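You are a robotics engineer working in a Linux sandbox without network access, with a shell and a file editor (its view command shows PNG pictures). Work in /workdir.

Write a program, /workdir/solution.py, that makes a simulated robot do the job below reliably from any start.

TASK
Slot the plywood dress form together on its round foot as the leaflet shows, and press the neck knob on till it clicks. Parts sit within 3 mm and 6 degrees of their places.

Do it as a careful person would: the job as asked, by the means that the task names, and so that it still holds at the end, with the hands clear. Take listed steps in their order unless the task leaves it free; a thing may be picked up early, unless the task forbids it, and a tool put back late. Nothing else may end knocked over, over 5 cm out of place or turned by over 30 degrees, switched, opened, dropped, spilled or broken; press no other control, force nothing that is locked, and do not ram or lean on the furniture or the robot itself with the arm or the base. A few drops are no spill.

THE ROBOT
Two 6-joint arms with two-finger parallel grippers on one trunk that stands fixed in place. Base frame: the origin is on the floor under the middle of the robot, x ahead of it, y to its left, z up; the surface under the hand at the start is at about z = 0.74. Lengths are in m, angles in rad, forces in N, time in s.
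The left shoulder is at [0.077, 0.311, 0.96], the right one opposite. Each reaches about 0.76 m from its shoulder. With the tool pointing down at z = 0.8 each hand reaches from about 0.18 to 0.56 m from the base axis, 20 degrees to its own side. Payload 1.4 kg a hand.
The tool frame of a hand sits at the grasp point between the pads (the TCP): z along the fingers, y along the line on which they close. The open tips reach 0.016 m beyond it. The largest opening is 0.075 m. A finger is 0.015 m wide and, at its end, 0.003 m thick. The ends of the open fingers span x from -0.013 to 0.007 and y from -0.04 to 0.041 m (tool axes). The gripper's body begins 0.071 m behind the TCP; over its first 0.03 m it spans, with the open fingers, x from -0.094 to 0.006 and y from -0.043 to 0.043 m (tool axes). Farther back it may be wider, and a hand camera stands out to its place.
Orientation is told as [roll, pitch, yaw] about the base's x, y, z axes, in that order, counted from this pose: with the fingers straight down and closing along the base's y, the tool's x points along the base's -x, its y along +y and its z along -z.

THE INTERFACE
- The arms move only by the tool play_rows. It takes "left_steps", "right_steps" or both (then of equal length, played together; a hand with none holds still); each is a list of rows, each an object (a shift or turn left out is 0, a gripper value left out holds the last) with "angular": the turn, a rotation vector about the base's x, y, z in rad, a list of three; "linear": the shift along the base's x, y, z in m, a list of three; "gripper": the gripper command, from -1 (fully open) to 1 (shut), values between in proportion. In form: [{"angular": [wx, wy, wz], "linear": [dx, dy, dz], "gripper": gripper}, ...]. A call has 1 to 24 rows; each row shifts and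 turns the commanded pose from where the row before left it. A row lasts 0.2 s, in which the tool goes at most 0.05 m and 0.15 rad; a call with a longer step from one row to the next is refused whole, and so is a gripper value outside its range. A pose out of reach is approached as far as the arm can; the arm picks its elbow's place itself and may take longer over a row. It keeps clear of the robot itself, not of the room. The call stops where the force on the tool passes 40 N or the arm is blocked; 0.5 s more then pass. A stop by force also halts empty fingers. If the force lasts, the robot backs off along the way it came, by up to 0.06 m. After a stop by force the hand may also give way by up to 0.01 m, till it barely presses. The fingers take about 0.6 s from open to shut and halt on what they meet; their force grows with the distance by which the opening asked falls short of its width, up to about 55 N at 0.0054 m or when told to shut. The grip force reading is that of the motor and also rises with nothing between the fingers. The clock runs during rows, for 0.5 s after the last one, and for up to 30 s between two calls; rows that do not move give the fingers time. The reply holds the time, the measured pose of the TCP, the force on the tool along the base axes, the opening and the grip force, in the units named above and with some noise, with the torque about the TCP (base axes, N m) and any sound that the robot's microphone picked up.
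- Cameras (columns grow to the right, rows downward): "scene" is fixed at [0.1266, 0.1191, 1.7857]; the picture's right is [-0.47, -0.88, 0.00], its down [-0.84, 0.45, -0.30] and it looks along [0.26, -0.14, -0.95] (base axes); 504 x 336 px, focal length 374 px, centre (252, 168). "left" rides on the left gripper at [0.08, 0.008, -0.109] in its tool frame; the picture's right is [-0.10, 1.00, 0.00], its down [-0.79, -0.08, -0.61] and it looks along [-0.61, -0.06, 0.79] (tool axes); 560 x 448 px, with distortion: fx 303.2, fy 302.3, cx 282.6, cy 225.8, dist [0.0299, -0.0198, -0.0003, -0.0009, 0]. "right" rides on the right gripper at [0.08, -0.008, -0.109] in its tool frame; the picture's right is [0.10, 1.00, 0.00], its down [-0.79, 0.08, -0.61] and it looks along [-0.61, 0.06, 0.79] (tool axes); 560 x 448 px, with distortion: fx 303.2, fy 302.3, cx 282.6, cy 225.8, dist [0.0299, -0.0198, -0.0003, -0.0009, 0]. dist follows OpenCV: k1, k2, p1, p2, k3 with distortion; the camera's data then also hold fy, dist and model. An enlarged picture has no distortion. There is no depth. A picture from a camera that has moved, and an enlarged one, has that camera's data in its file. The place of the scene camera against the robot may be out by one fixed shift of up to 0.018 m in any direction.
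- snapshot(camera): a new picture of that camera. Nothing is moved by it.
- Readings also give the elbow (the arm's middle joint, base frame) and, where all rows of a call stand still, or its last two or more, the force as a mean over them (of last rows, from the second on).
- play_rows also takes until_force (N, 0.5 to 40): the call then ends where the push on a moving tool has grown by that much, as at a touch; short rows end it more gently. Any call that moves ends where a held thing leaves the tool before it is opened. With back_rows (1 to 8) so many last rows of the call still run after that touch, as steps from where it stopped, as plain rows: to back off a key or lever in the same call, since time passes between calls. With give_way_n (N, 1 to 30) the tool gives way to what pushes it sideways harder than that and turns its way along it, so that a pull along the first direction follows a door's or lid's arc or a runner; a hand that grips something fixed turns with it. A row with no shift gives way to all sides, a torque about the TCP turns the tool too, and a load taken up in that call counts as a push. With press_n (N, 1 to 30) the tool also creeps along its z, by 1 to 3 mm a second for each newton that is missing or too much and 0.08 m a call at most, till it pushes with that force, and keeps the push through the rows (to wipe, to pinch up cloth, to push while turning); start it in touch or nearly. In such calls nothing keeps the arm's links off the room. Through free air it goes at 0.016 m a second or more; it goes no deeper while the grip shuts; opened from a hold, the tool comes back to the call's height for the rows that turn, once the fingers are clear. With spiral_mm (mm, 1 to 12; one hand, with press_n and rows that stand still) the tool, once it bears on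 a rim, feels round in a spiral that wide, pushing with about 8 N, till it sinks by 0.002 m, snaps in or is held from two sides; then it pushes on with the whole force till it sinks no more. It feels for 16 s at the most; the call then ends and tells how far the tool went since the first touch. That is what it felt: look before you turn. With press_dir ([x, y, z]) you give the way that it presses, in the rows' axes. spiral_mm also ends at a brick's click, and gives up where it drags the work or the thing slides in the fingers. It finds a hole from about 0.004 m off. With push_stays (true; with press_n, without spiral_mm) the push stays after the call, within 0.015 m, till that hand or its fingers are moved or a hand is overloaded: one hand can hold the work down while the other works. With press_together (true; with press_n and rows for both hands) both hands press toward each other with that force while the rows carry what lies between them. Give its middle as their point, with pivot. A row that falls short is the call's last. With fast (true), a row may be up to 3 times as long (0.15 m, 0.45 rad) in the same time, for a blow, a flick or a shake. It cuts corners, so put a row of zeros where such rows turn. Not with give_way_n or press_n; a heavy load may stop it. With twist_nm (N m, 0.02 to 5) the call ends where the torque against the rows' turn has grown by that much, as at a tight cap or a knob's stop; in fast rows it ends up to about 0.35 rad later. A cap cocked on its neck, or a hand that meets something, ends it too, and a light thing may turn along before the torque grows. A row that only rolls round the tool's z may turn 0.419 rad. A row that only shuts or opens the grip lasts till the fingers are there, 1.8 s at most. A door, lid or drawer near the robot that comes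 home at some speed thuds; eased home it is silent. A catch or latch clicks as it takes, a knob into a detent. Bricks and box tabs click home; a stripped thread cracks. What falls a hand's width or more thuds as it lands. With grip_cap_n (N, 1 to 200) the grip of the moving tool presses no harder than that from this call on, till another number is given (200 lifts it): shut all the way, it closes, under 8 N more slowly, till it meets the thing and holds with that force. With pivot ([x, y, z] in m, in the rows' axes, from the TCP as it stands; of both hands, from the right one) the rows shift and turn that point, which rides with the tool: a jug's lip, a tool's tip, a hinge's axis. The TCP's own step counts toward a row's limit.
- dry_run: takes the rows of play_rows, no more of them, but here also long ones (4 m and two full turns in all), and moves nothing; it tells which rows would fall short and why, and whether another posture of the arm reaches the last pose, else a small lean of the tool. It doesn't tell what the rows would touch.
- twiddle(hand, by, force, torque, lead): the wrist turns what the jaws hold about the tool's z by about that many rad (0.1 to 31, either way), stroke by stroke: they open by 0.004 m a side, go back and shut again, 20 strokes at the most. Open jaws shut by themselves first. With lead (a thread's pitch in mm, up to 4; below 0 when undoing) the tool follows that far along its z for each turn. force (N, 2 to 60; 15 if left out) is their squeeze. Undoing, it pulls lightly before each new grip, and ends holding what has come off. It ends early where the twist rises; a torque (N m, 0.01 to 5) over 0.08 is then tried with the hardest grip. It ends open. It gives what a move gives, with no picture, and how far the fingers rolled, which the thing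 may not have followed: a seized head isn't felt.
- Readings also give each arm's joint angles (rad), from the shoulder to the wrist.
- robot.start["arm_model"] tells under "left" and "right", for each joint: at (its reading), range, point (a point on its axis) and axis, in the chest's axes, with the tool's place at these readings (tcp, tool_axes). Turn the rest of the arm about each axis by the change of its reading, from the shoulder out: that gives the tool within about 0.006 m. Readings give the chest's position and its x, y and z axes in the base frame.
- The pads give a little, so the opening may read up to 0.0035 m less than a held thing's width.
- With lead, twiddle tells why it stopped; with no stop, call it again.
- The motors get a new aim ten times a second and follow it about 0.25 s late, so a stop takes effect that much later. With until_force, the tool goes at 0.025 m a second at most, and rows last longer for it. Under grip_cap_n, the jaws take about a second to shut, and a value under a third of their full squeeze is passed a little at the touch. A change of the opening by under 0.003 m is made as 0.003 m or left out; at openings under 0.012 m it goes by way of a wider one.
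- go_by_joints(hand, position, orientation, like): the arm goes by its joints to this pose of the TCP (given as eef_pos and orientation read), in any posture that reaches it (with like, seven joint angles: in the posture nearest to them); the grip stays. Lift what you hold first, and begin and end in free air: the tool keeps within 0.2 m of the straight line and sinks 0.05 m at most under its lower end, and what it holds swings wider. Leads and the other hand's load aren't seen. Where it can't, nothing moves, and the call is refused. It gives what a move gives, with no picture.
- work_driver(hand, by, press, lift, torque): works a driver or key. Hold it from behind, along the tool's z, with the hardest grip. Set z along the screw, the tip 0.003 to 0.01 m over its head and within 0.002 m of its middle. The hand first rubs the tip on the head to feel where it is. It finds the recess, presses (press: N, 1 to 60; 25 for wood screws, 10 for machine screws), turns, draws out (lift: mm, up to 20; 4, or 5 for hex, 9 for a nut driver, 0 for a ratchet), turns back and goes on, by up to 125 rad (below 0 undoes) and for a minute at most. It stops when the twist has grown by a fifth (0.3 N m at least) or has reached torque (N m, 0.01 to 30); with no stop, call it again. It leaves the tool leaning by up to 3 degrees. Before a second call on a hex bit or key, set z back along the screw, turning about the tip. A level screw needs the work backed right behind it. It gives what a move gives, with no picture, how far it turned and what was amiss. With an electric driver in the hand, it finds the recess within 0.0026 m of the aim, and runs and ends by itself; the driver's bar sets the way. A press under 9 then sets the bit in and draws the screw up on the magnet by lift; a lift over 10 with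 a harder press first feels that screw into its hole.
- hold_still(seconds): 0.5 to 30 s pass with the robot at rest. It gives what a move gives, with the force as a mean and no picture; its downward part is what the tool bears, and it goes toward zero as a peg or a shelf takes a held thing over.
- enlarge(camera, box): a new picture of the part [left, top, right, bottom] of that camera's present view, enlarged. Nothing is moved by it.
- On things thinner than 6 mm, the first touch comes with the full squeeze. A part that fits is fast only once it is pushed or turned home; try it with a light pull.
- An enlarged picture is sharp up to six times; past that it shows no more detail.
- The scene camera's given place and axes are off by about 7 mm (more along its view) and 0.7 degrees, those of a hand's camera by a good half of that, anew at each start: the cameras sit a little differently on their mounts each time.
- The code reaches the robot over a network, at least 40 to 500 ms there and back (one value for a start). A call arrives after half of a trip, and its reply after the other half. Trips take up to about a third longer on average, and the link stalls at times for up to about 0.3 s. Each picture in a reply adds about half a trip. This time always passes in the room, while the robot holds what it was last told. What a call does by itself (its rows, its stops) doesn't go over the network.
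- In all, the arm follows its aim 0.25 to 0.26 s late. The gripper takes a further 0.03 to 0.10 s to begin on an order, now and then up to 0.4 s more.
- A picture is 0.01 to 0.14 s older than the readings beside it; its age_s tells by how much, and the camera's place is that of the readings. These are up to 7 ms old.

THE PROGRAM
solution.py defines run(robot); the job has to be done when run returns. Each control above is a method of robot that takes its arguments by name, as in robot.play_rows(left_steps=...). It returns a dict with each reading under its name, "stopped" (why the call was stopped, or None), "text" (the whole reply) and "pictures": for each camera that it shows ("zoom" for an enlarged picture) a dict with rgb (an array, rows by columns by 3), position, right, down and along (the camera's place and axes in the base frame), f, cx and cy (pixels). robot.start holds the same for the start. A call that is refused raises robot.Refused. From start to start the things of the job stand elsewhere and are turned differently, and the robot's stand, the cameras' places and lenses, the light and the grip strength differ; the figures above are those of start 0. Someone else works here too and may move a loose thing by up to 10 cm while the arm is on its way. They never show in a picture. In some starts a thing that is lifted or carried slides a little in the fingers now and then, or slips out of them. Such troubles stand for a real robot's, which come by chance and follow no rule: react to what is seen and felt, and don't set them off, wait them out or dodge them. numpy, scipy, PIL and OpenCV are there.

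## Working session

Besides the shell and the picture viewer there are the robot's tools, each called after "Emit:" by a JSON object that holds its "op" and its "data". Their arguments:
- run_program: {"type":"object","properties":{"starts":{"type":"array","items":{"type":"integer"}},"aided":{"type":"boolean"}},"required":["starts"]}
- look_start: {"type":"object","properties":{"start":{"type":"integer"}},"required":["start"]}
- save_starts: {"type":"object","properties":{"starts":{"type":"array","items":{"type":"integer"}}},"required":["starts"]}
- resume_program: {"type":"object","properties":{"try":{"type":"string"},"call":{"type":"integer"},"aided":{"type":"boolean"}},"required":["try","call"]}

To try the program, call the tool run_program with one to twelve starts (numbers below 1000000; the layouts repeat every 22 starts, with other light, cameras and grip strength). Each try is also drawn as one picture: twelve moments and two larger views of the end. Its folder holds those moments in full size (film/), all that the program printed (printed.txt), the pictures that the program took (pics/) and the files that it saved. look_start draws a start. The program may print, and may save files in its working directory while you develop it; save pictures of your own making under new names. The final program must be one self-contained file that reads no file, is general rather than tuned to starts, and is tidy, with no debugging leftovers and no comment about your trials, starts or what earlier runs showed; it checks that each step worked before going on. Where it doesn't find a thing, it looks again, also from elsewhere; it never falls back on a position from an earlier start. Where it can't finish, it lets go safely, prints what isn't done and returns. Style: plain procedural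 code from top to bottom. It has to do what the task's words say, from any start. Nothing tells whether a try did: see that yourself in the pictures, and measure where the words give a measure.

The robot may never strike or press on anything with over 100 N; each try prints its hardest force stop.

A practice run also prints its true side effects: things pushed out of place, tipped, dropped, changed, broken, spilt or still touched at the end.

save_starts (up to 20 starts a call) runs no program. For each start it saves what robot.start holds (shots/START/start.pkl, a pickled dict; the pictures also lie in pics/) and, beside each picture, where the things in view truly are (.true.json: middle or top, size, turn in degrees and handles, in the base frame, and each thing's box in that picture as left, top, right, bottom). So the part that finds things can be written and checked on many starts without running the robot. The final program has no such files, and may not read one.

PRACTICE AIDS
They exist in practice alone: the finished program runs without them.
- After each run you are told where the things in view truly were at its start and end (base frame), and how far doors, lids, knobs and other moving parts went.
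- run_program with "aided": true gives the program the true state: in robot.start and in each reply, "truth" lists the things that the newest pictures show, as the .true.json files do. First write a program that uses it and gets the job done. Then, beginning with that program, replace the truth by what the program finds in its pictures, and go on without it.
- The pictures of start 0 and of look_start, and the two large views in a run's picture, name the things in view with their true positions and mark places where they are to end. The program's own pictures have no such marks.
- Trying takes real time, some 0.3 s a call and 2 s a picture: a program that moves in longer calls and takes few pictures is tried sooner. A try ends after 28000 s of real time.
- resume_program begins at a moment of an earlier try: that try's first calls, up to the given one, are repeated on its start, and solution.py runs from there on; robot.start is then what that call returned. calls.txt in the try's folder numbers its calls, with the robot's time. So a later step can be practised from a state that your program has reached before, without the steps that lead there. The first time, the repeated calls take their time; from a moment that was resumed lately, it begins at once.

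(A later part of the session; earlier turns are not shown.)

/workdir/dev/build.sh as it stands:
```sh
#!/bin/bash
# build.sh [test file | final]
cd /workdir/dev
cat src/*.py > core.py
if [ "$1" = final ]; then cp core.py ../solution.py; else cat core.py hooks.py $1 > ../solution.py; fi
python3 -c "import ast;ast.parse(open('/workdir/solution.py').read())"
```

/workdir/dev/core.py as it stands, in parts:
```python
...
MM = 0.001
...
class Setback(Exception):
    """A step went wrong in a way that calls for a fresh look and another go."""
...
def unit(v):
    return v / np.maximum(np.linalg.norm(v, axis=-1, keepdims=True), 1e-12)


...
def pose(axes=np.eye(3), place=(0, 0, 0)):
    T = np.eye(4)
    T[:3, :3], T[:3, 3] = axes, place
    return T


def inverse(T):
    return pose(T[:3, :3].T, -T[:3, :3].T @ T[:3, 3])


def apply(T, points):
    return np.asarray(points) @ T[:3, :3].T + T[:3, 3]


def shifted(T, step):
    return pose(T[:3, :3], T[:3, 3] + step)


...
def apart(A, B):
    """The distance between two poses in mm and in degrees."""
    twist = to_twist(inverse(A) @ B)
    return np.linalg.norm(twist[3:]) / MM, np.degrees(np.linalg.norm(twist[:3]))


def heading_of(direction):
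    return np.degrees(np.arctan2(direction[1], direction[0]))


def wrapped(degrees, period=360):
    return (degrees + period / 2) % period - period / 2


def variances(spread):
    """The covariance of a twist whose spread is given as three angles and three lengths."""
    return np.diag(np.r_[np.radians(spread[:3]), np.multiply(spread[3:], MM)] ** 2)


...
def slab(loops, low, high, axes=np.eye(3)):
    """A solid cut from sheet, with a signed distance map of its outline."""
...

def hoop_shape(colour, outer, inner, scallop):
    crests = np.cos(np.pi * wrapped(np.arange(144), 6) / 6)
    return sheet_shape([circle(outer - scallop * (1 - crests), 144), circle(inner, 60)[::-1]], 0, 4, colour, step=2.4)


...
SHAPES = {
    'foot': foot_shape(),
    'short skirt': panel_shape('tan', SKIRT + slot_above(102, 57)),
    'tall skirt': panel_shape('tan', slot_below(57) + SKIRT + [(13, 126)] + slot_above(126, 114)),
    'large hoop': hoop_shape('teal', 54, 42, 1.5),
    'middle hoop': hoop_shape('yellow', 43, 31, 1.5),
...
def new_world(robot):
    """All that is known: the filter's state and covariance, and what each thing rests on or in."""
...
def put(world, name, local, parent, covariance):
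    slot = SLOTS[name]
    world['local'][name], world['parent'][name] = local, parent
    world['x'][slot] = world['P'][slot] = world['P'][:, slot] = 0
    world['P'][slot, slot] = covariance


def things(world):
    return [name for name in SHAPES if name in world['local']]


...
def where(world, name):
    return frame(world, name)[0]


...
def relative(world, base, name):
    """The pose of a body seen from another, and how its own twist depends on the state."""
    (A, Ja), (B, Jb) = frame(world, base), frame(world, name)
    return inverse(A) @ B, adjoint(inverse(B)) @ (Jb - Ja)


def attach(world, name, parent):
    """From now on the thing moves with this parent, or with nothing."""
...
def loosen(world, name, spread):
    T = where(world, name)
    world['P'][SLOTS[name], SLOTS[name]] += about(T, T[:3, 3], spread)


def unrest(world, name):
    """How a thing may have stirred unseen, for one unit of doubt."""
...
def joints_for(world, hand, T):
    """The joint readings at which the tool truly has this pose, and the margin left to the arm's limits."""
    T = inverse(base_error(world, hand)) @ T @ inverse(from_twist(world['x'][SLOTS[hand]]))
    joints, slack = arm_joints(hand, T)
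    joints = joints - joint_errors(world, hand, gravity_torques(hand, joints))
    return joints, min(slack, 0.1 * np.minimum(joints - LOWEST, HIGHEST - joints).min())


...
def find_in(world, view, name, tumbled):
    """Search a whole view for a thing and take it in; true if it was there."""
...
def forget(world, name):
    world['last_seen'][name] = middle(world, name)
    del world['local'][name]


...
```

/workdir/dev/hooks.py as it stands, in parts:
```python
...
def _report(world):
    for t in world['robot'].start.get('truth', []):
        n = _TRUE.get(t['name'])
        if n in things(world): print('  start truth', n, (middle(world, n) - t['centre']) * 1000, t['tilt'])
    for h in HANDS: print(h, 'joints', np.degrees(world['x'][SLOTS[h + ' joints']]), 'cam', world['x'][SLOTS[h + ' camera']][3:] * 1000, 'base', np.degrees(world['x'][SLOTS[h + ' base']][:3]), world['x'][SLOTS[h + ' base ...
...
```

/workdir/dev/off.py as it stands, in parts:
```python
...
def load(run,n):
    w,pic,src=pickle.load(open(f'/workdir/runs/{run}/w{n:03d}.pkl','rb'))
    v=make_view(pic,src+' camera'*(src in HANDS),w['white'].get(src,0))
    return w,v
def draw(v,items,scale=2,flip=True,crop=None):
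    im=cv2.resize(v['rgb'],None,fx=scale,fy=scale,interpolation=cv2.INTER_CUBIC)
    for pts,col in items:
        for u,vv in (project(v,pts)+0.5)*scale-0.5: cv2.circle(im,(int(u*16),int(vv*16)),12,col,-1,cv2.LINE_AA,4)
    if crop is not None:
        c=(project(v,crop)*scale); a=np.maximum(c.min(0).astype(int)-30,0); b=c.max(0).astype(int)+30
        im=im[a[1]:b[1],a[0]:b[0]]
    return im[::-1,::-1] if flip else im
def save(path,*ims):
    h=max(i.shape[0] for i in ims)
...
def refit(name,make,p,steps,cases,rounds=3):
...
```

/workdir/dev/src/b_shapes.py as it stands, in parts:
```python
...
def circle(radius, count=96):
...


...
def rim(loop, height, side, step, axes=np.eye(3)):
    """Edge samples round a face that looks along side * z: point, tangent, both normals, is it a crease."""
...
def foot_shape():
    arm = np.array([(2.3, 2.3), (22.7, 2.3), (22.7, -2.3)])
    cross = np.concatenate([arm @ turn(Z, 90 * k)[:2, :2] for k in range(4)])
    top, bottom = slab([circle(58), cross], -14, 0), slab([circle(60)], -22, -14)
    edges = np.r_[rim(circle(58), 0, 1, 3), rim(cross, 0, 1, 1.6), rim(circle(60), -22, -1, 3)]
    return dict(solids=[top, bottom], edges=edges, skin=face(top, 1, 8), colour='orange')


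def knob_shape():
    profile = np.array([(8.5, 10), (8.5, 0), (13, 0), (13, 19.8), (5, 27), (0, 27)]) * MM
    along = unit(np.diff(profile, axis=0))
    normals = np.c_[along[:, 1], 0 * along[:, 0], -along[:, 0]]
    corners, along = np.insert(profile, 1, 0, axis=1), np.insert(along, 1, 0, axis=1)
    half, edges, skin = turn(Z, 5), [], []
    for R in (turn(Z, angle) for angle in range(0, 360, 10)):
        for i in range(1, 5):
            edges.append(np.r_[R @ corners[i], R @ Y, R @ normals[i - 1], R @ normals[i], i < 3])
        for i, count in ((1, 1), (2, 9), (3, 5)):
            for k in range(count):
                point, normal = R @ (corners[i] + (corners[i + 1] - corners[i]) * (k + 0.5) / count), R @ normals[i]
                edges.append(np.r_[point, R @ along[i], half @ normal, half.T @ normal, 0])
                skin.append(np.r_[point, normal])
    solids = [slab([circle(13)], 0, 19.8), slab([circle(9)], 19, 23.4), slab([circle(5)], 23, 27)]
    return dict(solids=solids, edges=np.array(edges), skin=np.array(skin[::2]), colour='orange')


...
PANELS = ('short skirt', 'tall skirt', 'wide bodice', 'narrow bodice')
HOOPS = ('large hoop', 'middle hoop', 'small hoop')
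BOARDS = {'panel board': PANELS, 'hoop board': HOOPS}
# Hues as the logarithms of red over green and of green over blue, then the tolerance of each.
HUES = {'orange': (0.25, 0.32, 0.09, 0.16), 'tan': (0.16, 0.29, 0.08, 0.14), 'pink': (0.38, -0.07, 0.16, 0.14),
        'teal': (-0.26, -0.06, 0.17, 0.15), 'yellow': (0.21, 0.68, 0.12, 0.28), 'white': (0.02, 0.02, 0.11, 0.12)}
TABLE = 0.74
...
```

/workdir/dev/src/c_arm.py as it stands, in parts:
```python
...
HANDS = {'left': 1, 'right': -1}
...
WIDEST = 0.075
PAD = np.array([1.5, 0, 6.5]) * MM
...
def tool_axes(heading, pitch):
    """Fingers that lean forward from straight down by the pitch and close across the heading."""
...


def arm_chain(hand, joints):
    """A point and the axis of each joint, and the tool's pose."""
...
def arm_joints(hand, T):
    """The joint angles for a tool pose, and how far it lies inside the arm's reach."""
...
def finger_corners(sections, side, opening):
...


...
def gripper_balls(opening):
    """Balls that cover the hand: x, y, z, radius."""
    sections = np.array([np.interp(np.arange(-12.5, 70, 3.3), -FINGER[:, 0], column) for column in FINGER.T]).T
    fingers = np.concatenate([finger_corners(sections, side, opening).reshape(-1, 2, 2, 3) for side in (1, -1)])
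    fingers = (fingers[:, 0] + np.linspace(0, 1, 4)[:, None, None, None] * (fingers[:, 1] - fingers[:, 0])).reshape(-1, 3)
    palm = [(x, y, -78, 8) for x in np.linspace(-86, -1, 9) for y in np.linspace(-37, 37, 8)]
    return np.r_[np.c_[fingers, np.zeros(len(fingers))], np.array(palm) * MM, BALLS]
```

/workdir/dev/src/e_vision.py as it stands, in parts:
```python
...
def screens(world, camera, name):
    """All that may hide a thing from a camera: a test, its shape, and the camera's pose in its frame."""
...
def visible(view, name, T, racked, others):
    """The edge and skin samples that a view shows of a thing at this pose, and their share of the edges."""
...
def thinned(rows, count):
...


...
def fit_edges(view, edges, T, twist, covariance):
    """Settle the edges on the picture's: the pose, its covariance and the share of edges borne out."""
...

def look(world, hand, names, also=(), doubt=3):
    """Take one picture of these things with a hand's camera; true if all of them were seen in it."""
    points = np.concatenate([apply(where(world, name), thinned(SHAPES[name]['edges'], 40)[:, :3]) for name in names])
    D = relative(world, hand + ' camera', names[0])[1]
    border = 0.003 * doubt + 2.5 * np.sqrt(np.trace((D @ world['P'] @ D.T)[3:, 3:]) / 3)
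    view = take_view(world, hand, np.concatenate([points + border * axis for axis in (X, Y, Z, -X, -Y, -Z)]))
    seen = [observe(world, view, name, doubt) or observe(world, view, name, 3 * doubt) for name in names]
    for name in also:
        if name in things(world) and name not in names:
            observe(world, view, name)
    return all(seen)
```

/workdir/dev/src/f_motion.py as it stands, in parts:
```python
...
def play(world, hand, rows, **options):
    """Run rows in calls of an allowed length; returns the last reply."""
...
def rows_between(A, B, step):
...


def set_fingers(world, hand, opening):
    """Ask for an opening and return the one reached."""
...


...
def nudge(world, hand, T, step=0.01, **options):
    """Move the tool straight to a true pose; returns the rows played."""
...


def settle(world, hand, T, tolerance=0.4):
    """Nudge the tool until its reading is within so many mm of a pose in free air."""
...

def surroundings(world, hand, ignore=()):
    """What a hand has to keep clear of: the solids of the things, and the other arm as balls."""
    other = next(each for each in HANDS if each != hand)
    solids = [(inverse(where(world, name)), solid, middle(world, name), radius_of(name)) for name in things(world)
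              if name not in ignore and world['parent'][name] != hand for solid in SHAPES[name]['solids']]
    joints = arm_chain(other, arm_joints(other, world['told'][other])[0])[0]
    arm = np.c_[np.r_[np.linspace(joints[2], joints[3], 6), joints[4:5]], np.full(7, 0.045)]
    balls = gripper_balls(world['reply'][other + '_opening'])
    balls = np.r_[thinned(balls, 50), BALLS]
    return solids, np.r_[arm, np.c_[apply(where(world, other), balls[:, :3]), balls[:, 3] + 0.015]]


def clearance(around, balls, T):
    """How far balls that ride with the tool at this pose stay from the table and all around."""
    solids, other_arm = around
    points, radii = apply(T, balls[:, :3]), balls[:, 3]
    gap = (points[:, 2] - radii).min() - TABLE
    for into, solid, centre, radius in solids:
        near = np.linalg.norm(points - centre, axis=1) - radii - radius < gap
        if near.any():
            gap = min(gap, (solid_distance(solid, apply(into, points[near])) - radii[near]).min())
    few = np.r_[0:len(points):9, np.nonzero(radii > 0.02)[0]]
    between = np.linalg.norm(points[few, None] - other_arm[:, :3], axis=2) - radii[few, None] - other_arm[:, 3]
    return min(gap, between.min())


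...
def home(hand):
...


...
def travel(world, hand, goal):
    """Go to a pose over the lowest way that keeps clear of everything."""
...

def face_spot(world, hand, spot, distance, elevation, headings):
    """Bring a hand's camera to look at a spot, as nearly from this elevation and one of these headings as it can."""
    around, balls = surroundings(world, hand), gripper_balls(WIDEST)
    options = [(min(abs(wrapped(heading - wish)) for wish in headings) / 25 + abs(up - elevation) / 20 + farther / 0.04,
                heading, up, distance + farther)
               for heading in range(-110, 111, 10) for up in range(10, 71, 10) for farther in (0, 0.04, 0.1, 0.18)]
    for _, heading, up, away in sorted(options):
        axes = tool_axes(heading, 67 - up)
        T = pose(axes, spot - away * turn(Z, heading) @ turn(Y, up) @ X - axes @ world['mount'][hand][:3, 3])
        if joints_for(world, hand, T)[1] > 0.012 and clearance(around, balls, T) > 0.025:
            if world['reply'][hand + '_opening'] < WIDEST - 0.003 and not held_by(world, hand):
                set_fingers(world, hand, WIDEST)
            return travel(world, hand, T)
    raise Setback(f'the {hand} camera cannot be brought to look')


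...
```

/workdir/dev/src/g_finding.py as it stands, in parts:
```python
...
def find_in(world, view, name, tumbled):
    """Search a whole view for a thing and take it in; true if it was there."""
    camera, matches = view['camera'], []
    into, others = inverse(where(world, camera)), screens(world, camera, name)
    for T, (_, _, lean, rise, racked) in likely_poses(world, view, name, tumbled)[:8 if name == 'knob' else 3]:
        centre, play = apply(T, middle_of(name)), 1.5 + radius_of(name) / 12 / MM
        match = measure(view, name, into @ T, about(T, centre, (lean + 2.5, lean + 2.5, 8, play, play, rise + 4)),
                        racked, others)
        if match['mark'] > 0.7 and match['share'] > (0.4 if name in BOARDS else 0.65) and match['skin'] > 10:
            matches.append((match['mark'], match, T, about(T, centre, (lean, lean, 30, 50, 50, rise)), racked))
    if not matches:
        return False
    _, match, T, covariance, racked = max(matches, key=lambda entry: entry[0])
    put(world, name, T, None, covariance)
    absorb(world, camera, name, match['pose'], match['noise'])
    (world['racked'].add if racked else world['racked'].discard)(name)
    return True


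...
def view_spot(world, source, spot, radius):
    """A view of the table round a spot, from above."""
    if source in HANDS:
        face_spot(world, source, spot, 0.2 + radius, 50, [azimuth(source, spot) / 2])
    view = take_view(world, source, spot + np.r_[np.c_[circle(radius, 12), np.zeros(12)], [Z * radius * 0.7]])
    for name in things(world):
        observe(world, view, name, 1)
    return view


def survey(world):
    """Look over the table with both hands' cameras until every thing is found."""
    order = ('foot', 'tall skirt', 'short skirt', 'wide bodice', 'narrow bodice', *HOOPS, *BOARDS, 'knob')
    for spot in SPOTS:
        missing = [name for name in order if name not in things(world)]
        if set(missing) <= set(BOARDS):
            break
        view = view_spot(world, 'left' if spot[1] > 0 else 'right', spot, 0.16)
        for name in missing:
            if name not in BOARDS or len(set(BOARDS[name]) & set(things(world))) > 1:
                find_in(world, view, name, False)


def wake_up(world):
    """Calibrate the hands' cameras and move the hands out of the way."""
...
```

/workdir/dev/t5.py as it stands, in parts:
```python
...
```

```bash
cd /workdir; python3 - <<'E'
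p='dev/src/b_shapes.py'; s=open(p).read()
s=s.replace("[(2.3, 2.3), (22.7, 2.3), (22.7, -2.3)]","[(2.45, 2.45), (22.8, 2.45), (22.8, -2.45)]").replace("rim(circle(60), -22, -1, 3)","rim(circle(59), -22, -1, 3)")
s=s.replace("'orange': (0.25, 0.32, 0.09, 0.16)","'orange': (0.3, 0.35, 0.14, 0.17)").replace("'yellow': (0.21, 0.68, 0.12, 0.28)","'yellow': (0.21, 0.74, 0.14, 0.36)")
open(p,'w').write(s)
E
dev/build.sh t5.py
cat > /tmp/d2.py <<'E'
import sys; sys.path.insert(0,'/workdir/dev')
from off import *
C={n:[] for n in HOOPS}; ims=[]
for run,n in (('008_start0',4),('008_start0',5),('008_start1',4),('008_start1',5)):
    w,v=load(run,n)
    for name in HOOPS:
        if name in things(w): forget(w,name)
        if find_in(w,v,name,False):
            T=relative(w,v['camera'],name)[0]; o=screens(w,v['camera'],name)
            C[name].append([v,T,False,o])
            if n==4:
                P=apply(T,visible(v,name,T,False,o)[0][:,:3]); ims.append(draw(v,[(P,(0,0,255))],3,crop=P))
print({k:len(x) for k,x in C.items()})
save('/tmp/a.png',*ims[:4])
pickle.dump({k:[[None,c[1]] for c in x] for k,x in C.items()},open('/tmp/C.pkl','wb'))
E
python3 /tmp/d2.py
```

```text
{'large hoop': 2, 'middle hoop': 3, 'small hoop': 4}
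```

View /tmp/a.png

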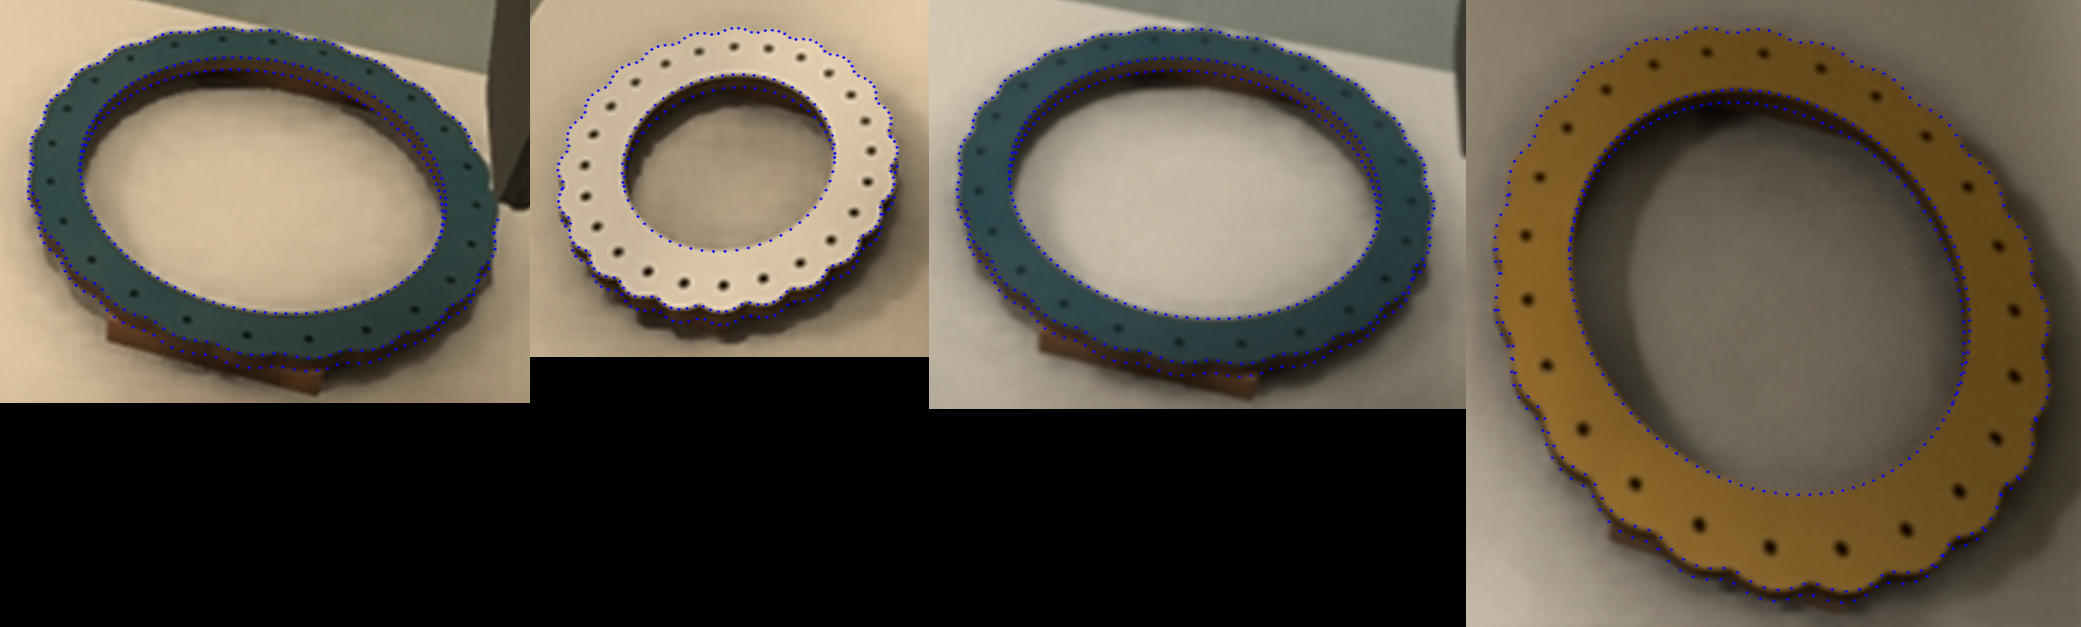

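```bash
cd /workdir; cat >> /tmp/d2.py <<'E'
for name,(col,o,i) in zip(HOOPS,(('teal',54,42),('yellow',43,31),('white',32,20))):
    refit(name,lambda inner,sc:hoop_shape(col,o,inner,sc),dict(inner=i,sc=1.5),dict(inner=.3,sc=.4),C[name],2)
    print([round(fit_edges(v,visible(v,name,T,False,o)[0],T,np.zeros(6),variances((1,1,1,1,1,1)))[2],2) for v,T,_,o in C[name]])
ims=[]
for run,n in (('008_start0',6),('008_start0',7),('008_start1',6),('008_start1',7)):
    w,v=load(run,n); ims.append(draw(v,[],1))
save('/tmp/a.png',*ims)
E
python3 /tmp/d2.py
```

```text
{'large hoop': 2, 'middle hoop': 3, 'small hoop': 4}
start 0.6099644266826914
0.622 {'inner': 42.3, 'sc': 1.1}
0.622 {'inner': 42.3, 'sc': 1.3}
[np.float64(0.84), np.float64(0.78)]
start 0.6042296004590978
0.606 {'inner': 31, 'sc': 1.1}
0.61 {'inner': 31, 'sc': 1.3}
[np.float64(0.76), np.float64(0.86), np.float64(0.73)]
start 0.5168347807110002
0.559 {'inner': 19.7, 'sc': 1.1}
0.56 {'inner': 19.85, 'sc': 1.3}
[np.float64(0.77), np.float64(0.79), np.float64(0.74), np.float64(0.71)]
```

View /tmp/a.png

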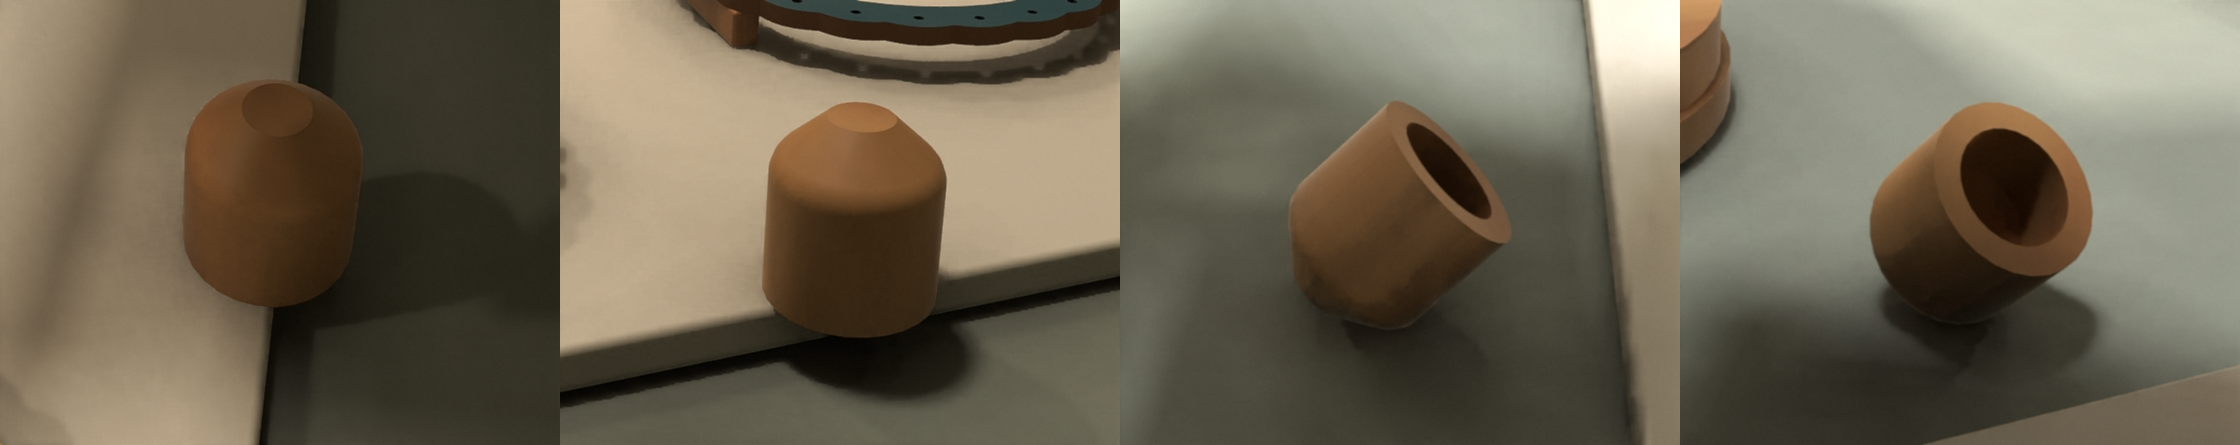

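```bash
cd /workdir; sed -i "s/hoop_shape('\(teal\|yellow\|white\)', \([0-9]*\), \([0-9]*\), 1.5)/hoop_shape('\1', \2, \3)/; s/def hoop_shape(colour, outer, inner, scallop)/def hoop_shape(colour, outer, inner)/; s/outer - scallop \* (1 - crests)/outer - 1.3 * (1 - crests)/" dev/src/b_shapes.py; dev/build.sh t5.py
cat > /tmp/d3.py <<'E'
import sys; sys.path.insert(0,'/workdir/dev')
from off import *
def mk(h1,r2,h2,rt,rh,H=27):
    profile = np.array([(rh, 10), (rh, 0), (13, 0), (13, h1), (r2,h2), (rt, H), (0, H)]) * MM
    along = unit(np.diff(profile, axis=0))
    normals = np.c_[along[:, 1], 0 * along[:, 0], -along[:, 0]]
    corners, along = np.insert(profile, 1, 0, axis=1), np.insert(along, 1, 0, axis=1)
    half, edges, skin = turn(Z, 5), [], []
    for R in (turn(Z, angle) for angle in range(0, 360, 10)):
        for i in range(1, 6):
            edges.append(np.r_[R @ corners[i], R @ Y, R @ normals[i - 1], R @ normals[i], i in (1,2,5)])
        for i, count in ((1, 1), (2, 9), (3,1), (4, 4)):
            for k in range(count):
                point, normal = R @ (corners[i] + (corners[i + 1] - corners[i]) * (k + 0.5) / count), R @ normals[i]
                edges.append(np.r_[point, R @ along[i], half @ normal, half.T @ normal, 0])
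                skin.append(np.r_[point, normal])
    solids = [slab([circle(13)], 0, 18), slab([circle(9)], 17, 23), slab([circle(5)], 22, 27)]
    return dict(solids=solids, edges=np.array(edges), skin=np.array(skin[::2]), colour='orange')
p=dict(h1=18,r2=12,h2=20.7,rt=5,rh=8.5); SHAPES['knob']=mk(**p)
import core
_m=core.measure
def mm(*a):
    m=_m(*a); L.append((round(float(m['mark']),2),round(np.degrees(np.arccos((where(w,v['camera'])@m['pose'])[2,2]))) if 'pose' in m else None)); return m
core.measure=mm
cases=[]; ims=[]
for run,n in [(r,n) for r in ('008_start0','008_start1') for n in (3,4,5,6,7)]:
    w,v=load(run,n); L=[]
    if 'knob' in things(w): forget(w,'knob')
    ok=find_in(w,v,'knob',False); print(run,n,ok,L)
    if ok and n>5: cases.append([v,relative(w,v['camera'],'knob')[0],False,[]])
refit('knob',mk,p,dict(h1=.6,r2=.4,h2=.6,rt=.3,rh=.2),cases)
for v,T,_,o in cases:
    P=apply(T,visible(v,'knob',T,False,o)[0][:,:3]); ims.append(draw(v,[(P,(0,0,255))],2,crop=P))
save('/tmp/a.png',*ims)
E
python3 /tmp/d3.py
```

```text
008_start0 3 False [(0.46, 129), (0.42, 82), (0.1, 130), (0.56, 129), (0.35, 133), (0.16, 88), (0.25, 137), (0.26, 83)]
008_start0 4 True [(0.56, 87), (0.56, 88), (0.82, 2), (0.64, 178), (0.42, 137), (0.65, 91), (0.41, 81), (0.31, 135)]
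008_start0 5 True [(0.41, 152), (0.59, 175), (0.6, 89), (0.81, 3), (0.17, 141), (0.61, 84), (0.79, 3), (0.67, 99)]
008_start0 6 True [(0.99, 1), (0.51, 90), (0.39, 94), (0.43, 83), (0.29, 82), (0.45, 96), (0.61, 86), (0.98, 1)]
008_start0 7 True [(0.95, 1), (0.43, 80), (0.17, 83), (0.3, 77), (0.64, 132), (0.72, 132), (0.6, 131), (0.31, 125)]
008_start1 3 True [(0.86, 139), (0.88, 139), (0.58, 90), (0.78, 100), (0.85, 139), (0.56, 124), (0.24, 92), (0.79, 100)]
008_start1 4 True [(0.95, 138), (0.94, 138), (0.95, 138), (0.65, 138), (0.94, 138), (0.61, 141), (0.49, 140), (0.73, 109)]
008_start1 5 False [(0.67, 144), (0.62, 145), (0.49, 136), (0.42, 133), (0.22, 98), (0.52, 142), (0.0, None), (0.36, 124)]
008_start1 6 True [(0.99, 137), (0.98, 137), (0.57, 130), (0.96, 137), (0.36, 130), (0.38, 135), (0.4, 129), (0.63, 109)]
008_start1 7 True [(0.98, 137), (0.98, 138), (0.98, 137), (0.56, 100), (0.3, 106), (0.98, 137), (0.34, 88), (0.4, 138)]
start 0.6481200489238752
0.709 {'h1': 18, 'r2': 12, 'h2': 20.7, 'rt': 5, 'rh': 8.9}
0.723 {'h1': 18, 'r2': 12, 'h2': 20.7, 'rt': 5.15, 'rh': 8.8}
0.733 {'h1': 18.3, 'r2': 12.1, 'h2': 20.7, 'rt': 5.15, 'rh': 8.8}
```

View /tmp/a.png

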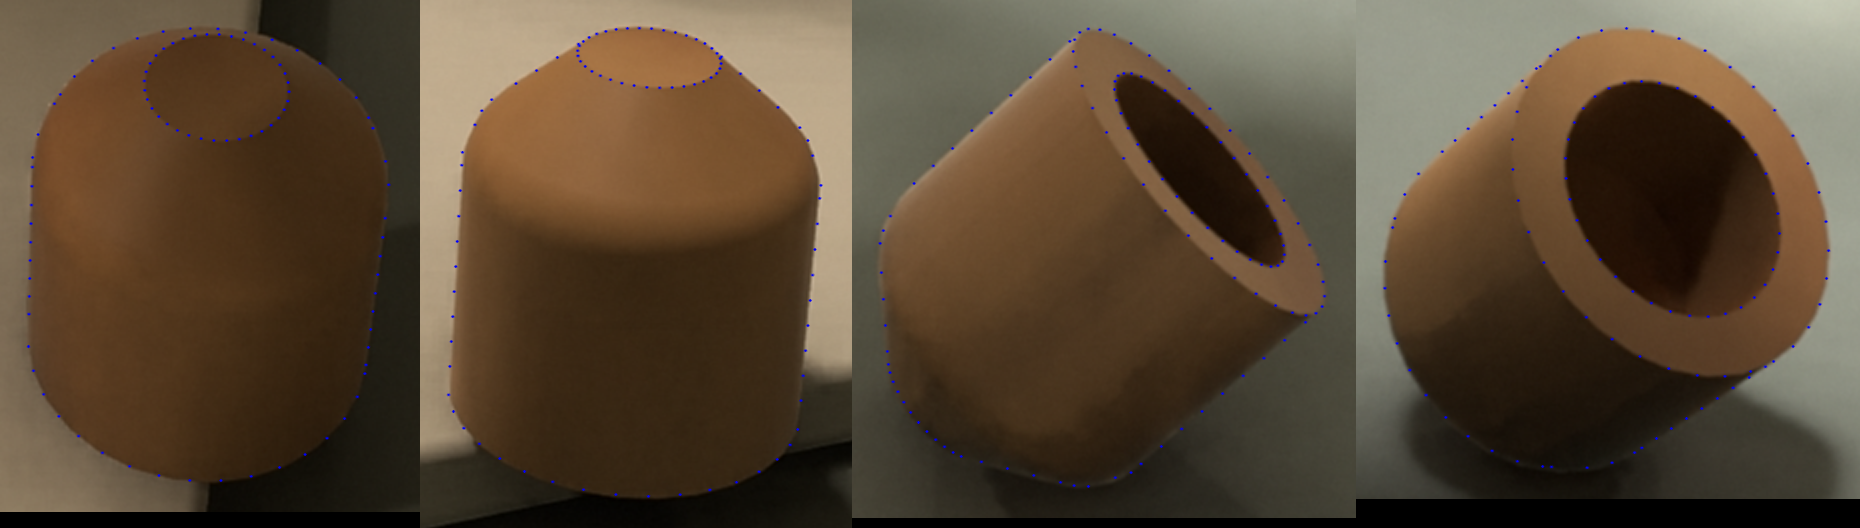

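```bash
cd /workdir/dev; python3 - <<'E'
p='src/b_shapes.py'; s=open(p).read()
s=s.replace("[(8.5, 10), (8.5, 0), (13, 0), (13, 19.8), (5, 27), (0, 27)]","[(8.7, 10), (8.7, 0), (13, 0), (13, 18), (12, 20.7), (5.1, 27), (0, 27)]")
s=s.replace("for i in range(1, 5):","for i in range(1, 6):").replace("R @ normals[i], i < 3])","R @ normals[i], i in (1, 2, 5)])").replace("((1, 1), (2, 9), (3, 5))","((1, 1), (2, 9), (3, 1), (4, 4))")
s=s.replace("slab([circle(13)], 0, 19.8), slab([circle(9)], 19, 23.4), slab([circle(5)], 23, 27)","slab([circle(13)], 0, 18), slab([circle(9)], 17, 23), slab([circle(5)], 22, 27)")
open(p,'w').write(s)

p='src/c_arm.py'; s=open(p).read()
old=s[s.index("    fingers = np.concatenate([finger_corners(sections"):s.index("    palm = [")]
new='''    fingers = np.concatenate([np.linspace(far, near, min(int((near - far)[0, 0] / 0.0035) + 2, 9)).reshape(-1, 3)
                              for side in (1, -1) for far, near in finger_corners(sections, side, opening).reshape(-1, 2, 2, 3)])
'''
s=s.replace(old,new); open(p,'w').write(s)

p='src/e_vision.py'; s=open(p).read()
s=s.replace('''def look(world, hand, names, also=(), doubt=3):
    """Take one picture of these things with a hand's camera; true if all of them were seen in it."""
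    points = np.concatenate([apply(where(world, name), thinned(SHAPES[name]['edges'], 40)[:, :3]) for name in names])
''','''def look(world, hand, names, also=(), above=0, doubt=3):
    """Take one picture of what these things show above a height; true if all of them were seen in it."""
    points = np.concatenate([apply(where(world, name), thinned(SHAPES[name]['edges'], 40)[:, :3]) for name in names])
    points[:, 2] = np.maximum(points[:, 2], above)
''')
open(p,'w').write(s)

p='src/f_motion.py'; s=open(p).read()
s=s.replace('''def surroundings(world, hand, ignore=()):
    """What a hand has to keep clear of: the solids of the things, and the other arm as balls."""
    other = next(each for each in HANDS if each != hand)
''','''def other_hand(hand):
    return next(each for each in HANDS if each != hand)


def surroundings(world, hand, ignore=(), sweep=0):
    """What a hand has to keep clear of: the solids of the things, and as balls the other arm, which may sink by the sweep."""
    other = other_hand(hand)
''')
s=s.replace('''    return solids, np.r_[arm, np.c_[apply(where(world, other), balls[:, :3]), balls[:, 3] + 0.015]]
''','''    balls = np.r_[arm, np.c_[apply(where(world, other), balls[:, :3]), balls[:, 3] + 0.015]]
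    return solids, np.concatenate([balls - [0, 0, depth, 0] for depth in np.arange(0, sweep + 0.02, 0.03)])
''')
s=s.replace("few = np.r_[0:len(points):9,","few = np.r_[0:len(points):17,")
s=s.replace("def face_spot(world, hand, spot, distance, elevation, headings):","def face_spot(world, hand, spot, distance, elevation, headings, sweep=0):").replace("around, balls = surroundings(world, hand), gripper_balls(WIDEST)\n    options","around, balls = surroundings(world, hand, sweep=sweep), gripper_balls(WIDEST)\n    options")
open(p,'w').write(s)
p='src/g_finding.py'; s=open(p).read()
s=s.replace("spot + np.r_[np.c_[circle(radius, 12), np.zeros(12)], [Z * radius * 0.7]])","spot + np.r_[np.c_[circle(radius, 12), np.zeros(12)], [(X + Z) * radius * 0.65]])")
s=s.replace("spot, 0.16)","spot, 0.18)").replace("face_spot(world, source, spot, 0.2 + radius, 50,","face_spot(world, source, spot, 0.18 + radius, 50,").replace("(0.4 if name in BOARDS else 0.65)","(0.5 if name in BOARDS else 0.65)").replace("match['mark'] > 0.7 and match['share'] > (0.5","match['mark'] > 0.68 and match['share'] > (0.5")
open(p,'w').write(s)
E
git mv 2>/dev/null; rm src/h_task.py
cat > src/h_grips.py <<'E'
# ---------------------------------------------------------------- seats and grips

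# In the leaflet's order: what each part sits on, how high and turned how far, and the heights above
# that seat at which it is lined up anew because another pair of edges is about to meet.
SEATS = {
    'short skirt': ('foot', -12, 0, (15, 6, 0)),
    'tall skirt': ('short skirt', 0, 90, (105, 85, 60, 40, 15, 0)),
    'large hoop': ('tall skirt', 28, 0, (103, 28, 8, 0)),
    'middle hoop': ('tall skirt', 54, 0, (77, 26, 8, 0)),
    'small hoop': ('tall skirt', 78, 0, (53, 24, 8, 0)),
    'wide bodice': ('tall skirt', 102, 90, (27, 15, 0)),
    'narrow bodice': ('wide bodice', 24, 90, (67, 43, 27, 0)),
    'knob': ('wide bodice', 76, 0, (15, 8)),
}
# The point between the pads as its distance from the part's axis and its height, and the width there.
HOLDS = {'short skirt': (0, 68, 58), 'tall skirt': (0, 117, 26), 'wide bodice': (0, 86.5, 16),
         'narrow bodice': (0, 61.5, 16), 'large hoop': (47.8, 3, 12), 'middle hoop': (36.8, 3, 12),
         'small hoop': (25.8, 3, 12), 'knob': (0, 11, 26)}
HOVER = 0.010


def symmetry(name):
    """The least turn about its own axis that leaves a part as good as it was."""
    return 180 if name in PANELS else 90 if name == 'foot' else 0.01


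def variants(name, T):
    step = max(symmetry(name), 10)
    return [T @ pose(turn(Z, angle)) for angle in np.arange(0, 360, step)]


def nearest_variant(name, T, near):
    """The pose T turned about its axis, as far as the part's symmetry allows, toward another."""
    R = T[:3, :3].T @ near[:3, :3]
    angle = np.degrees(np.arctan2(R[1, 0] - R[0, 1], R[0, 0] + R[1, 1]))
    return T @ pose(turn(Z, angle - wrapped(angle, symmetry(name))))


def seat_of(world, name):
    base, height, angle, _ = SEATS[name]
    below = where(world, base) if base == 'foot' or base in world['seated'] else seat_of(world, base)
    seat = below @ pose(turn(Z, angle), Z * height * MM)
    return nearest_variant('foot', seat, where(world, name)) if base == 'foot' and name in things(world) else seat


def seats_for(world, name):
    return variants('foot' if SEATS[name][0] == 'foot' else name, seat_of(world, name))


def open_width(name):
    return min(WIDEST, (HOLDS[name][2] + 22) * MM)


def grips(name, pitches):
    """Poses of the tool in a part's frame, by pitch and side; the fingers always close across the part's axis."""
    radius, height, _ = HOLDS[name]
    return {(pitch, side): pose(tool_axes(90, pitch), np.array([side, 0, height]) * MM - tool_axes(90, pitch) @ PAD)
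            for pitch in pitches for side in {radius, -radius}}


def off_the_floor(around, balls, T):
    """The tool's pose raised just enough for the fingertips to clear what a low part lies on."""
    gap = clearance(around, balls[balls[:, 2] > 0], T) if T[2, 3] < TABLE + 0.03 else 1
    return shifted(T, Z * np.clip(0.8 * MM - gap, 0, 7 * MM))


def ease(world, hand, around, balls, T, lift):
    """From 0 to 1, how well a hand can be at this pose and on the way straight up from it."""
    margin = min(joints_for(world, hand, shifted(T, Z * height))[1] for height in (0, lift))
    if margin < 0.004:
        return 0
    gap = min(clearance(around, balls, shifted(T, Z * height)) for height in (0.005, 0.015, 0.03, lift))
    reach, room = np.tanh(margin / 0.02), np.tanh(max(gap, 0) / 0.004)
    return 0.8 * min(reach, room) + 0.2 * reach * room


def ways_to_hold(world, name, poses, opening, lift, pitches, hands=HANDS):
    """For each hand and grip, the easiest way of holding the part at one of these poses: its ease and the tool's pose."""
    ways, balls = {}, gripper_balls(opening)
    on_blocks = name in HOOPS and TABLE + 0.012 < poses[0][2, 3] < TABLE + 0.022
    blocks = wrapped(heading_of(where(world, 'hoop board')[:3, 0]), 90) if 'hoop board' in things(world) else 0
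    for hand in hands:
        around = surroundings(world, hand, [name])
        for key, G in grips(name, pitches).items():
            tools = [T @ G for T in poses if (T @ G)[2, 2] < 0.3 and abs((T @ G)[2, 1]) < 0.3]
            tools = [T for T in tools if not on_blocks or abs(wrapped(heading_of(T[:3, 1]) - 90 - blocks, 180)) < 12]
            tools = [off_the_floor(around, balls, T) for T in tools if arm_joints(hand, T)[1] > -0.01]
            marks = [ease(world, hand, around, balls, T, lift) for T in tools]
            if max(marks, default=0) > 0.1:
                ways[hand, key] = max(marks), tools[np.argmax(marks)]
    return ways


def ways_to_take(world, name, pitches):
    return ways_to_hold(world, name, variants(name, where(world, name)), open_width(name), 0.04, pitches)


def ways_to_seat(world, name, seats, taking):
    """Those ways of taking a part that also serve at its seat, the best first: ease, hand, the tool's pose here and there."""
    lift, plans = SEATS[name][3][0] * MM + HOVER, []
    for hand in HANDS:
        pitches = {key[0] for each, key in taking if each == hand}
        seating = ways_to_hold(world, name, seats, (HOLDS[name][2] + 2) * MM, lift, pitches, [hand])
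        for way in set(seating) & set(taking):
            marks = taking[way][0], seating[way][0]
            plans.append((0.9 * min(marks) + 0.1 * max(marks) - abs(way[1][0] - 42) / 400, hand, taking[way][1], seating[way][1]))
    return sorted(plans, key=lambda plan: -plan[0])


E
cat > src/i_handling.py <<'E'
# ---------------------------------------------------------------- handling

def tool_for(world, hand, name, T):
    """The tool's pose that brings the part it holds to this pose."""
    return T @ inverse(relative(world, hand, name)[0])


def take(world, hand, name, tool):
    """Come down on a part under the hand's own camera and shut the fingers on it."""
    G = inverse(where(world, name)) @ tool
    set_fingers(world, hand, open_width(name))
    travel(world, hand, shifted(tool, Z * 0.04))
    for height in (0.04, 0.02, 0):
        for _ in range(3):
            if height or name not in HOOPS:
                if not look(world, hand, [name], things(world) if height == 0.04 else ()) and height:
                    raise Setback(f'the {name} is not where it was')
            goal = shifted(nearest_variant(name, where(world, name), tool @ inverse(G)) @ G, Z * max(0, height - 0.02))
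            if np.linalg.norm((goal - where(world, hand))[:2, 3]) < 0.004:
                break
            nudge(world, hand, shifted(goal, Z * min(height, 0.02)))
        nudge(world, hand, goal)
    settle(world, hand, goal, 0.8)
    width = set_fingers(world, hand, 0)
    if not -5 < width / MM - HOLDS[name][2] < 3:
        raise Setback(f'the fingers did not close on the {name} as they should')


def pick(world, hand, name, tool):
    """Take a part, lift it clear and see how it sits in the fingers."""
    take(world, hand, name, tool)
    attach(world, name, hand)
    world['P'] += 1.5 ** 2 * unrest(world, name)
    nudge(world, hand, shifted(where(world, hand), Z * 0.04), 0.006)
    world['racked'].discard(name)
    look(world, hand, [name])


def watch(world, hand, name):
    """Look at a part and the form beneath it with the other hand's camera and with the holder's."""
    base, form = SEATS[name][0], ['foot', *world['seated']]
    above = min(where(world, name)[2, 3], seat_of(world, name)[2, 3] + SEATS[name][3][0] * MM) - 0.06
    seen = look(world, other_hand(hand), [name, base], form, above)
    return look(world, hand, [name, base], form, above) or seen


def misfit(world, name):
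    """A part's seat, its height above it and its distance from the seat's axis in mm, and the angle between them."""
    T = where(world, name)
    seat = nearest_variant(name, seat_of(world, name), T)
    offset = (inverse(seat) @ T)[:3, 3] / MM
    return seat, offset[2], np.hypot(*offset[:2]), apart(seat, T)[1]


def bring(world, hand, name, tool):
    """Carry a part to hover over its seat, and bring the other hand's camera to watch."""
    seat = nearest_variant(name, seat_of(world, name), tool @ relative(world, hand, name)[0])
    top = SEATS[name][3][0] * MM + HOVER
    travel(world, hand, tool_for(world, hand, name, shifted(seat, Z * top)))
    heading = heading_of(tool[:3, 1]) - 90
    face_spot(world, other_hand(hand), seat[:3, 3] + Z * (top / 2 + 0.02), 0.27, 25,
              [heading + 60 * HANDS[hand], heading + 120 * HANDS[hand]], top)


def lower(world, hand, name):
    """Lower a part into its seat stop by stop, lining it up at each."""
    stops, level, goes, rows = SEATS[name][3], 0, 0, []
    for _ in range(30):
        if not watch(world, hand, name):
            raise Setback(f'the {name} cannot be seen over the form')
        seat, height, aside, angle = misfit(world, name)
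        print('LOWER', name, level, stops[level], f'h {height:.1f} aside {aside:.2f} angle {angle:.2f}')
        if level and height > stops[level] + 2:
            raise Setback(f'the {name} jammed')
        if level == len(stops) - 1:
            return
        goes += 1
        if (aside < 0.5 and angle < 0.8 or goes > (1 if level else 4)) and height < stops[level] + 2:
            level, goes = level + 1, 0
        goal = seat @ pose(place=Z * (stops[level] or -1) * MM)
        rows = nudge(world, hand, tool_for(world, hand, name, goal), 0.005, until_force=20)
    raise Setback(f'the {name} would not go into its seat')


def let_go(world, hand, name, parent, lift):
    attach(world, name, parent)
    set_fingers(world, hand, (HOLDS[name][2] + (5 if name in HOOPS else 14)) * MM)
    world['P'] += unrest(world, name)
    nudge(world, hand, shifted(where(world, hand), Z * lift), 0.008)


def turn_form(world):
    """Turn the foot by its top panel, as little as will do, so that all further panels can be brought to it."""
    todo = [name for name in PANELS if name not in world['seated']]
    handle = [name for name in world['seated'] if name in PANELS][-1]
    taking = {name: ways_to_take(world, name, range(20, 71, 10)) for name in todo}
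    centre, options = where(world, 'foot')[:3, 3], []
    holding = ways_to_take(world, handle, range(30, 61, 10))
    for angle in sorted(range(-48, 49, 4), key=abs):
        move = pose(place=centre) @ pose(turn(Z, angle)) @ pose(place=-centre)
        worst = min(max([0] + [plan[0] for plan in ways_to_seat(world, name, [move @ T for T in seats_for(world, name)], taking[name])])
                    for name in todo)
        ways = [(min(mark, 50 * joints_for(world, hand, shifted(move @ T, Z * 0.04))[1]), hand, T) for (hand, _), (mark, T) in holding.items()]
        mark, hand, tool = max(ways, key=lambda way: way[0], default=(0, None, None))
        options.append((min(worst, 3 * mark if angle else 1) - abs(angle) / 300, angle, hand, tool))
        if options[-1][0] > 0.55:
            break
    print('TURN', [(round(o[0], 2), o[1]) for o in options])
    _, angle, hand, tool = max(options, key=lambda option: option[0])
    if angle:
        take(world, hand, handle, tool)
        start, centre, foot = where(world, hand), where(world, 'foot')[:3, 3], where(world, 'foot')
        moves = [pose(place=centre) @ pose(turn(Z, part)) @ pose(place=-centre) for part in np.linspace(0, angle, abs(angle) // 2 + 1)]
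        poses = [arm_chain(hand, joints_for(world, hand, move @ start)[0])[2] for move in moves]
        play(world, hand, [row for A, B in zip(poses, poses[1:]) for row in rows_between(A, B, 0.01)])
        world['local']['foot'] = moves[-1] @ foot
        loosen(world, 'foot', (0, 0, 2, 2, 2, 0))
        let_go(world, hand, handle, SEATS[handle][0], 0.04)
        look(world, hand, [handle, 'foot'], world['seated'])
        travel(world, hand, home(hand))


E
cat > src/j_task.py <<'E'
# ---------------------------------------------------------------- the job

def fit(world, name):
    """Fetch one part and seat it."""
    for hand in HANDS:
        travel(world, hand, home(hand))
    if name in PANELS and world['seated']:
        turn_form(world)
    plans = ways_to_seat(world, name, seats_for(world, name), ways_to_take(world, name, range(20, 101, 5)))
    if not plans:
        raise Setback(f'there is no grip that brings the {name} to its seat')
    mark, hand, here, there = plans[0]
    print('PLAN', name, hand, round(mark, 2), 'pitch', np.degrees(np.arccos(-there[2, 2])), 'headings', heading_of(here[:3, 1]) - 90, heading_of(there[:3, 1]) - 90)
    pick(world, hand, name, here)
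    bring(world, hand, name, there)
    lower(world, hand, name)
    let_go(world, hand, name, SEATS[name][0], SEATS[name][3][0] * MM if name in HOOPS else 0.04)
    world['seated'].append(name)
    watch(world, hand, name)
    print('SEATED', name, misfit(world, name)[1:])


def run(robot):
    world = new_world(robot)
    wake_up(world)
    survey(world)
    for name in SEATS:
        fit(world, name)
E
cat > t6.py <<'E'
def _test(robot):
    world = new_world(robot); wake_up(world); survey(world); _report(world)
    print({k: v for k, v in world['reply'].items() if k not in ('pictures', 'arm_model', 'truth')})
    for name in list(SEATS)[:2]: fit(world, name)
E
./build.sh t6.py; cat > /tmp/d4.py <<'E'
import sys; sys.path.insert(0,'/workdir/dev')
from off import *
w=pickle.load(open('/workdir/runs/008_start1/wend.pkl','rb'))
w3,v=load('008_start1',3); print(find_in(w3,v,'foot',False)); put(w,'foot',where(w3,'foot'),None,np.zeros((6,6)))
for h in HANDS: w['told'][h]=home(h)
print(things(w), len(gripper_balls(.03)))
for name in SEATS:
    if name not in things(w): continue
    t=time.time(); tk=ways_to_take(w,name,range(20,101,5)); t1=time.time()
    plans=ways_to_seat(w,name,seats_for(w,name),tk)
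    print(name,len(tk),round(t1-t,1),round(time.time()-t1,1),[(round(m,2),h,round(np.degrees(np.arccos(-b[2,2]))),round(heading_of(a[:3,1])-90),round(heading_of(b[:3,1])-90)) for m,h,a,b in plans[:4]])
    put(w,name,seat_of(w,name),None,np.zeros((6,6))); w['seated'].append(name)
E
python3 /tmp/d4.py
```

```text
True
['foot', 'short skirt', 'large hoop', 'middle hoop', 'small hoop', 'wide bodice', 'narrow bodice', 'knob', 'panel board', 'hoop board'] 928
short skirt 11 0.1 0.1 [(np.float64(0.99), 'left', 40, -3, 1), (np.float64(0.99), 'left', 45, -3, 1), (np.float64(0.98), 'left', 35, -3, 1), (np.float64(0.98), 'left', 50, -3, 1)]
large hoop 13 0.2 0.5 [(np.float64(0.96), 'right', 40, 2, 71), (np.float64(0.96), 'right', 45, 2, 61), (np.float64(0.95), 'right', 45, 2, 71), (np.float64(0.95), 'right', 35, 2, 71)]
middle hoop 14 0.2 0.5 [(np.float64(0.96), 'right', 40, 7, 71), (np.float64(0.96), 'right', 45, 7, 71), (np.float64(0.95), 'right', 35, 7, 61), (np.float64(0.94), 'right', 50, -3, 71)]
small hoop 20 0.3 1.0 [(np.float64(0.96), 'right', 40, -3, 81), (np.float64(0.96), 'right', 45, -3, 81), (np.float64(0.96), 'left', 45, -3, -89), (np.float64(0.95), 'right', 50, -3, 81)]
wide bodice 12 0.1 0.1 [(np.float64(0.99), 'left', 40, -2, 1), (np.float64(0.99), 'left', 45, -2, 1), (np.float64(0.98), 'left', 50, -2, 1), (np.float64(0.98), 'left', 35, -2, 1)]
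narrow bodice 11 0.1 0.0 [(np.float64(0.91), 'left', 55, -3, -89), (np.float64(0.9), 'left', 60, -3, -89), (np.float64(0.88), 'left', 65, -3, -89), (np.float64(0.87), 'left', 50, -3, -89)]
knob 0 0.1 0.0 []
```

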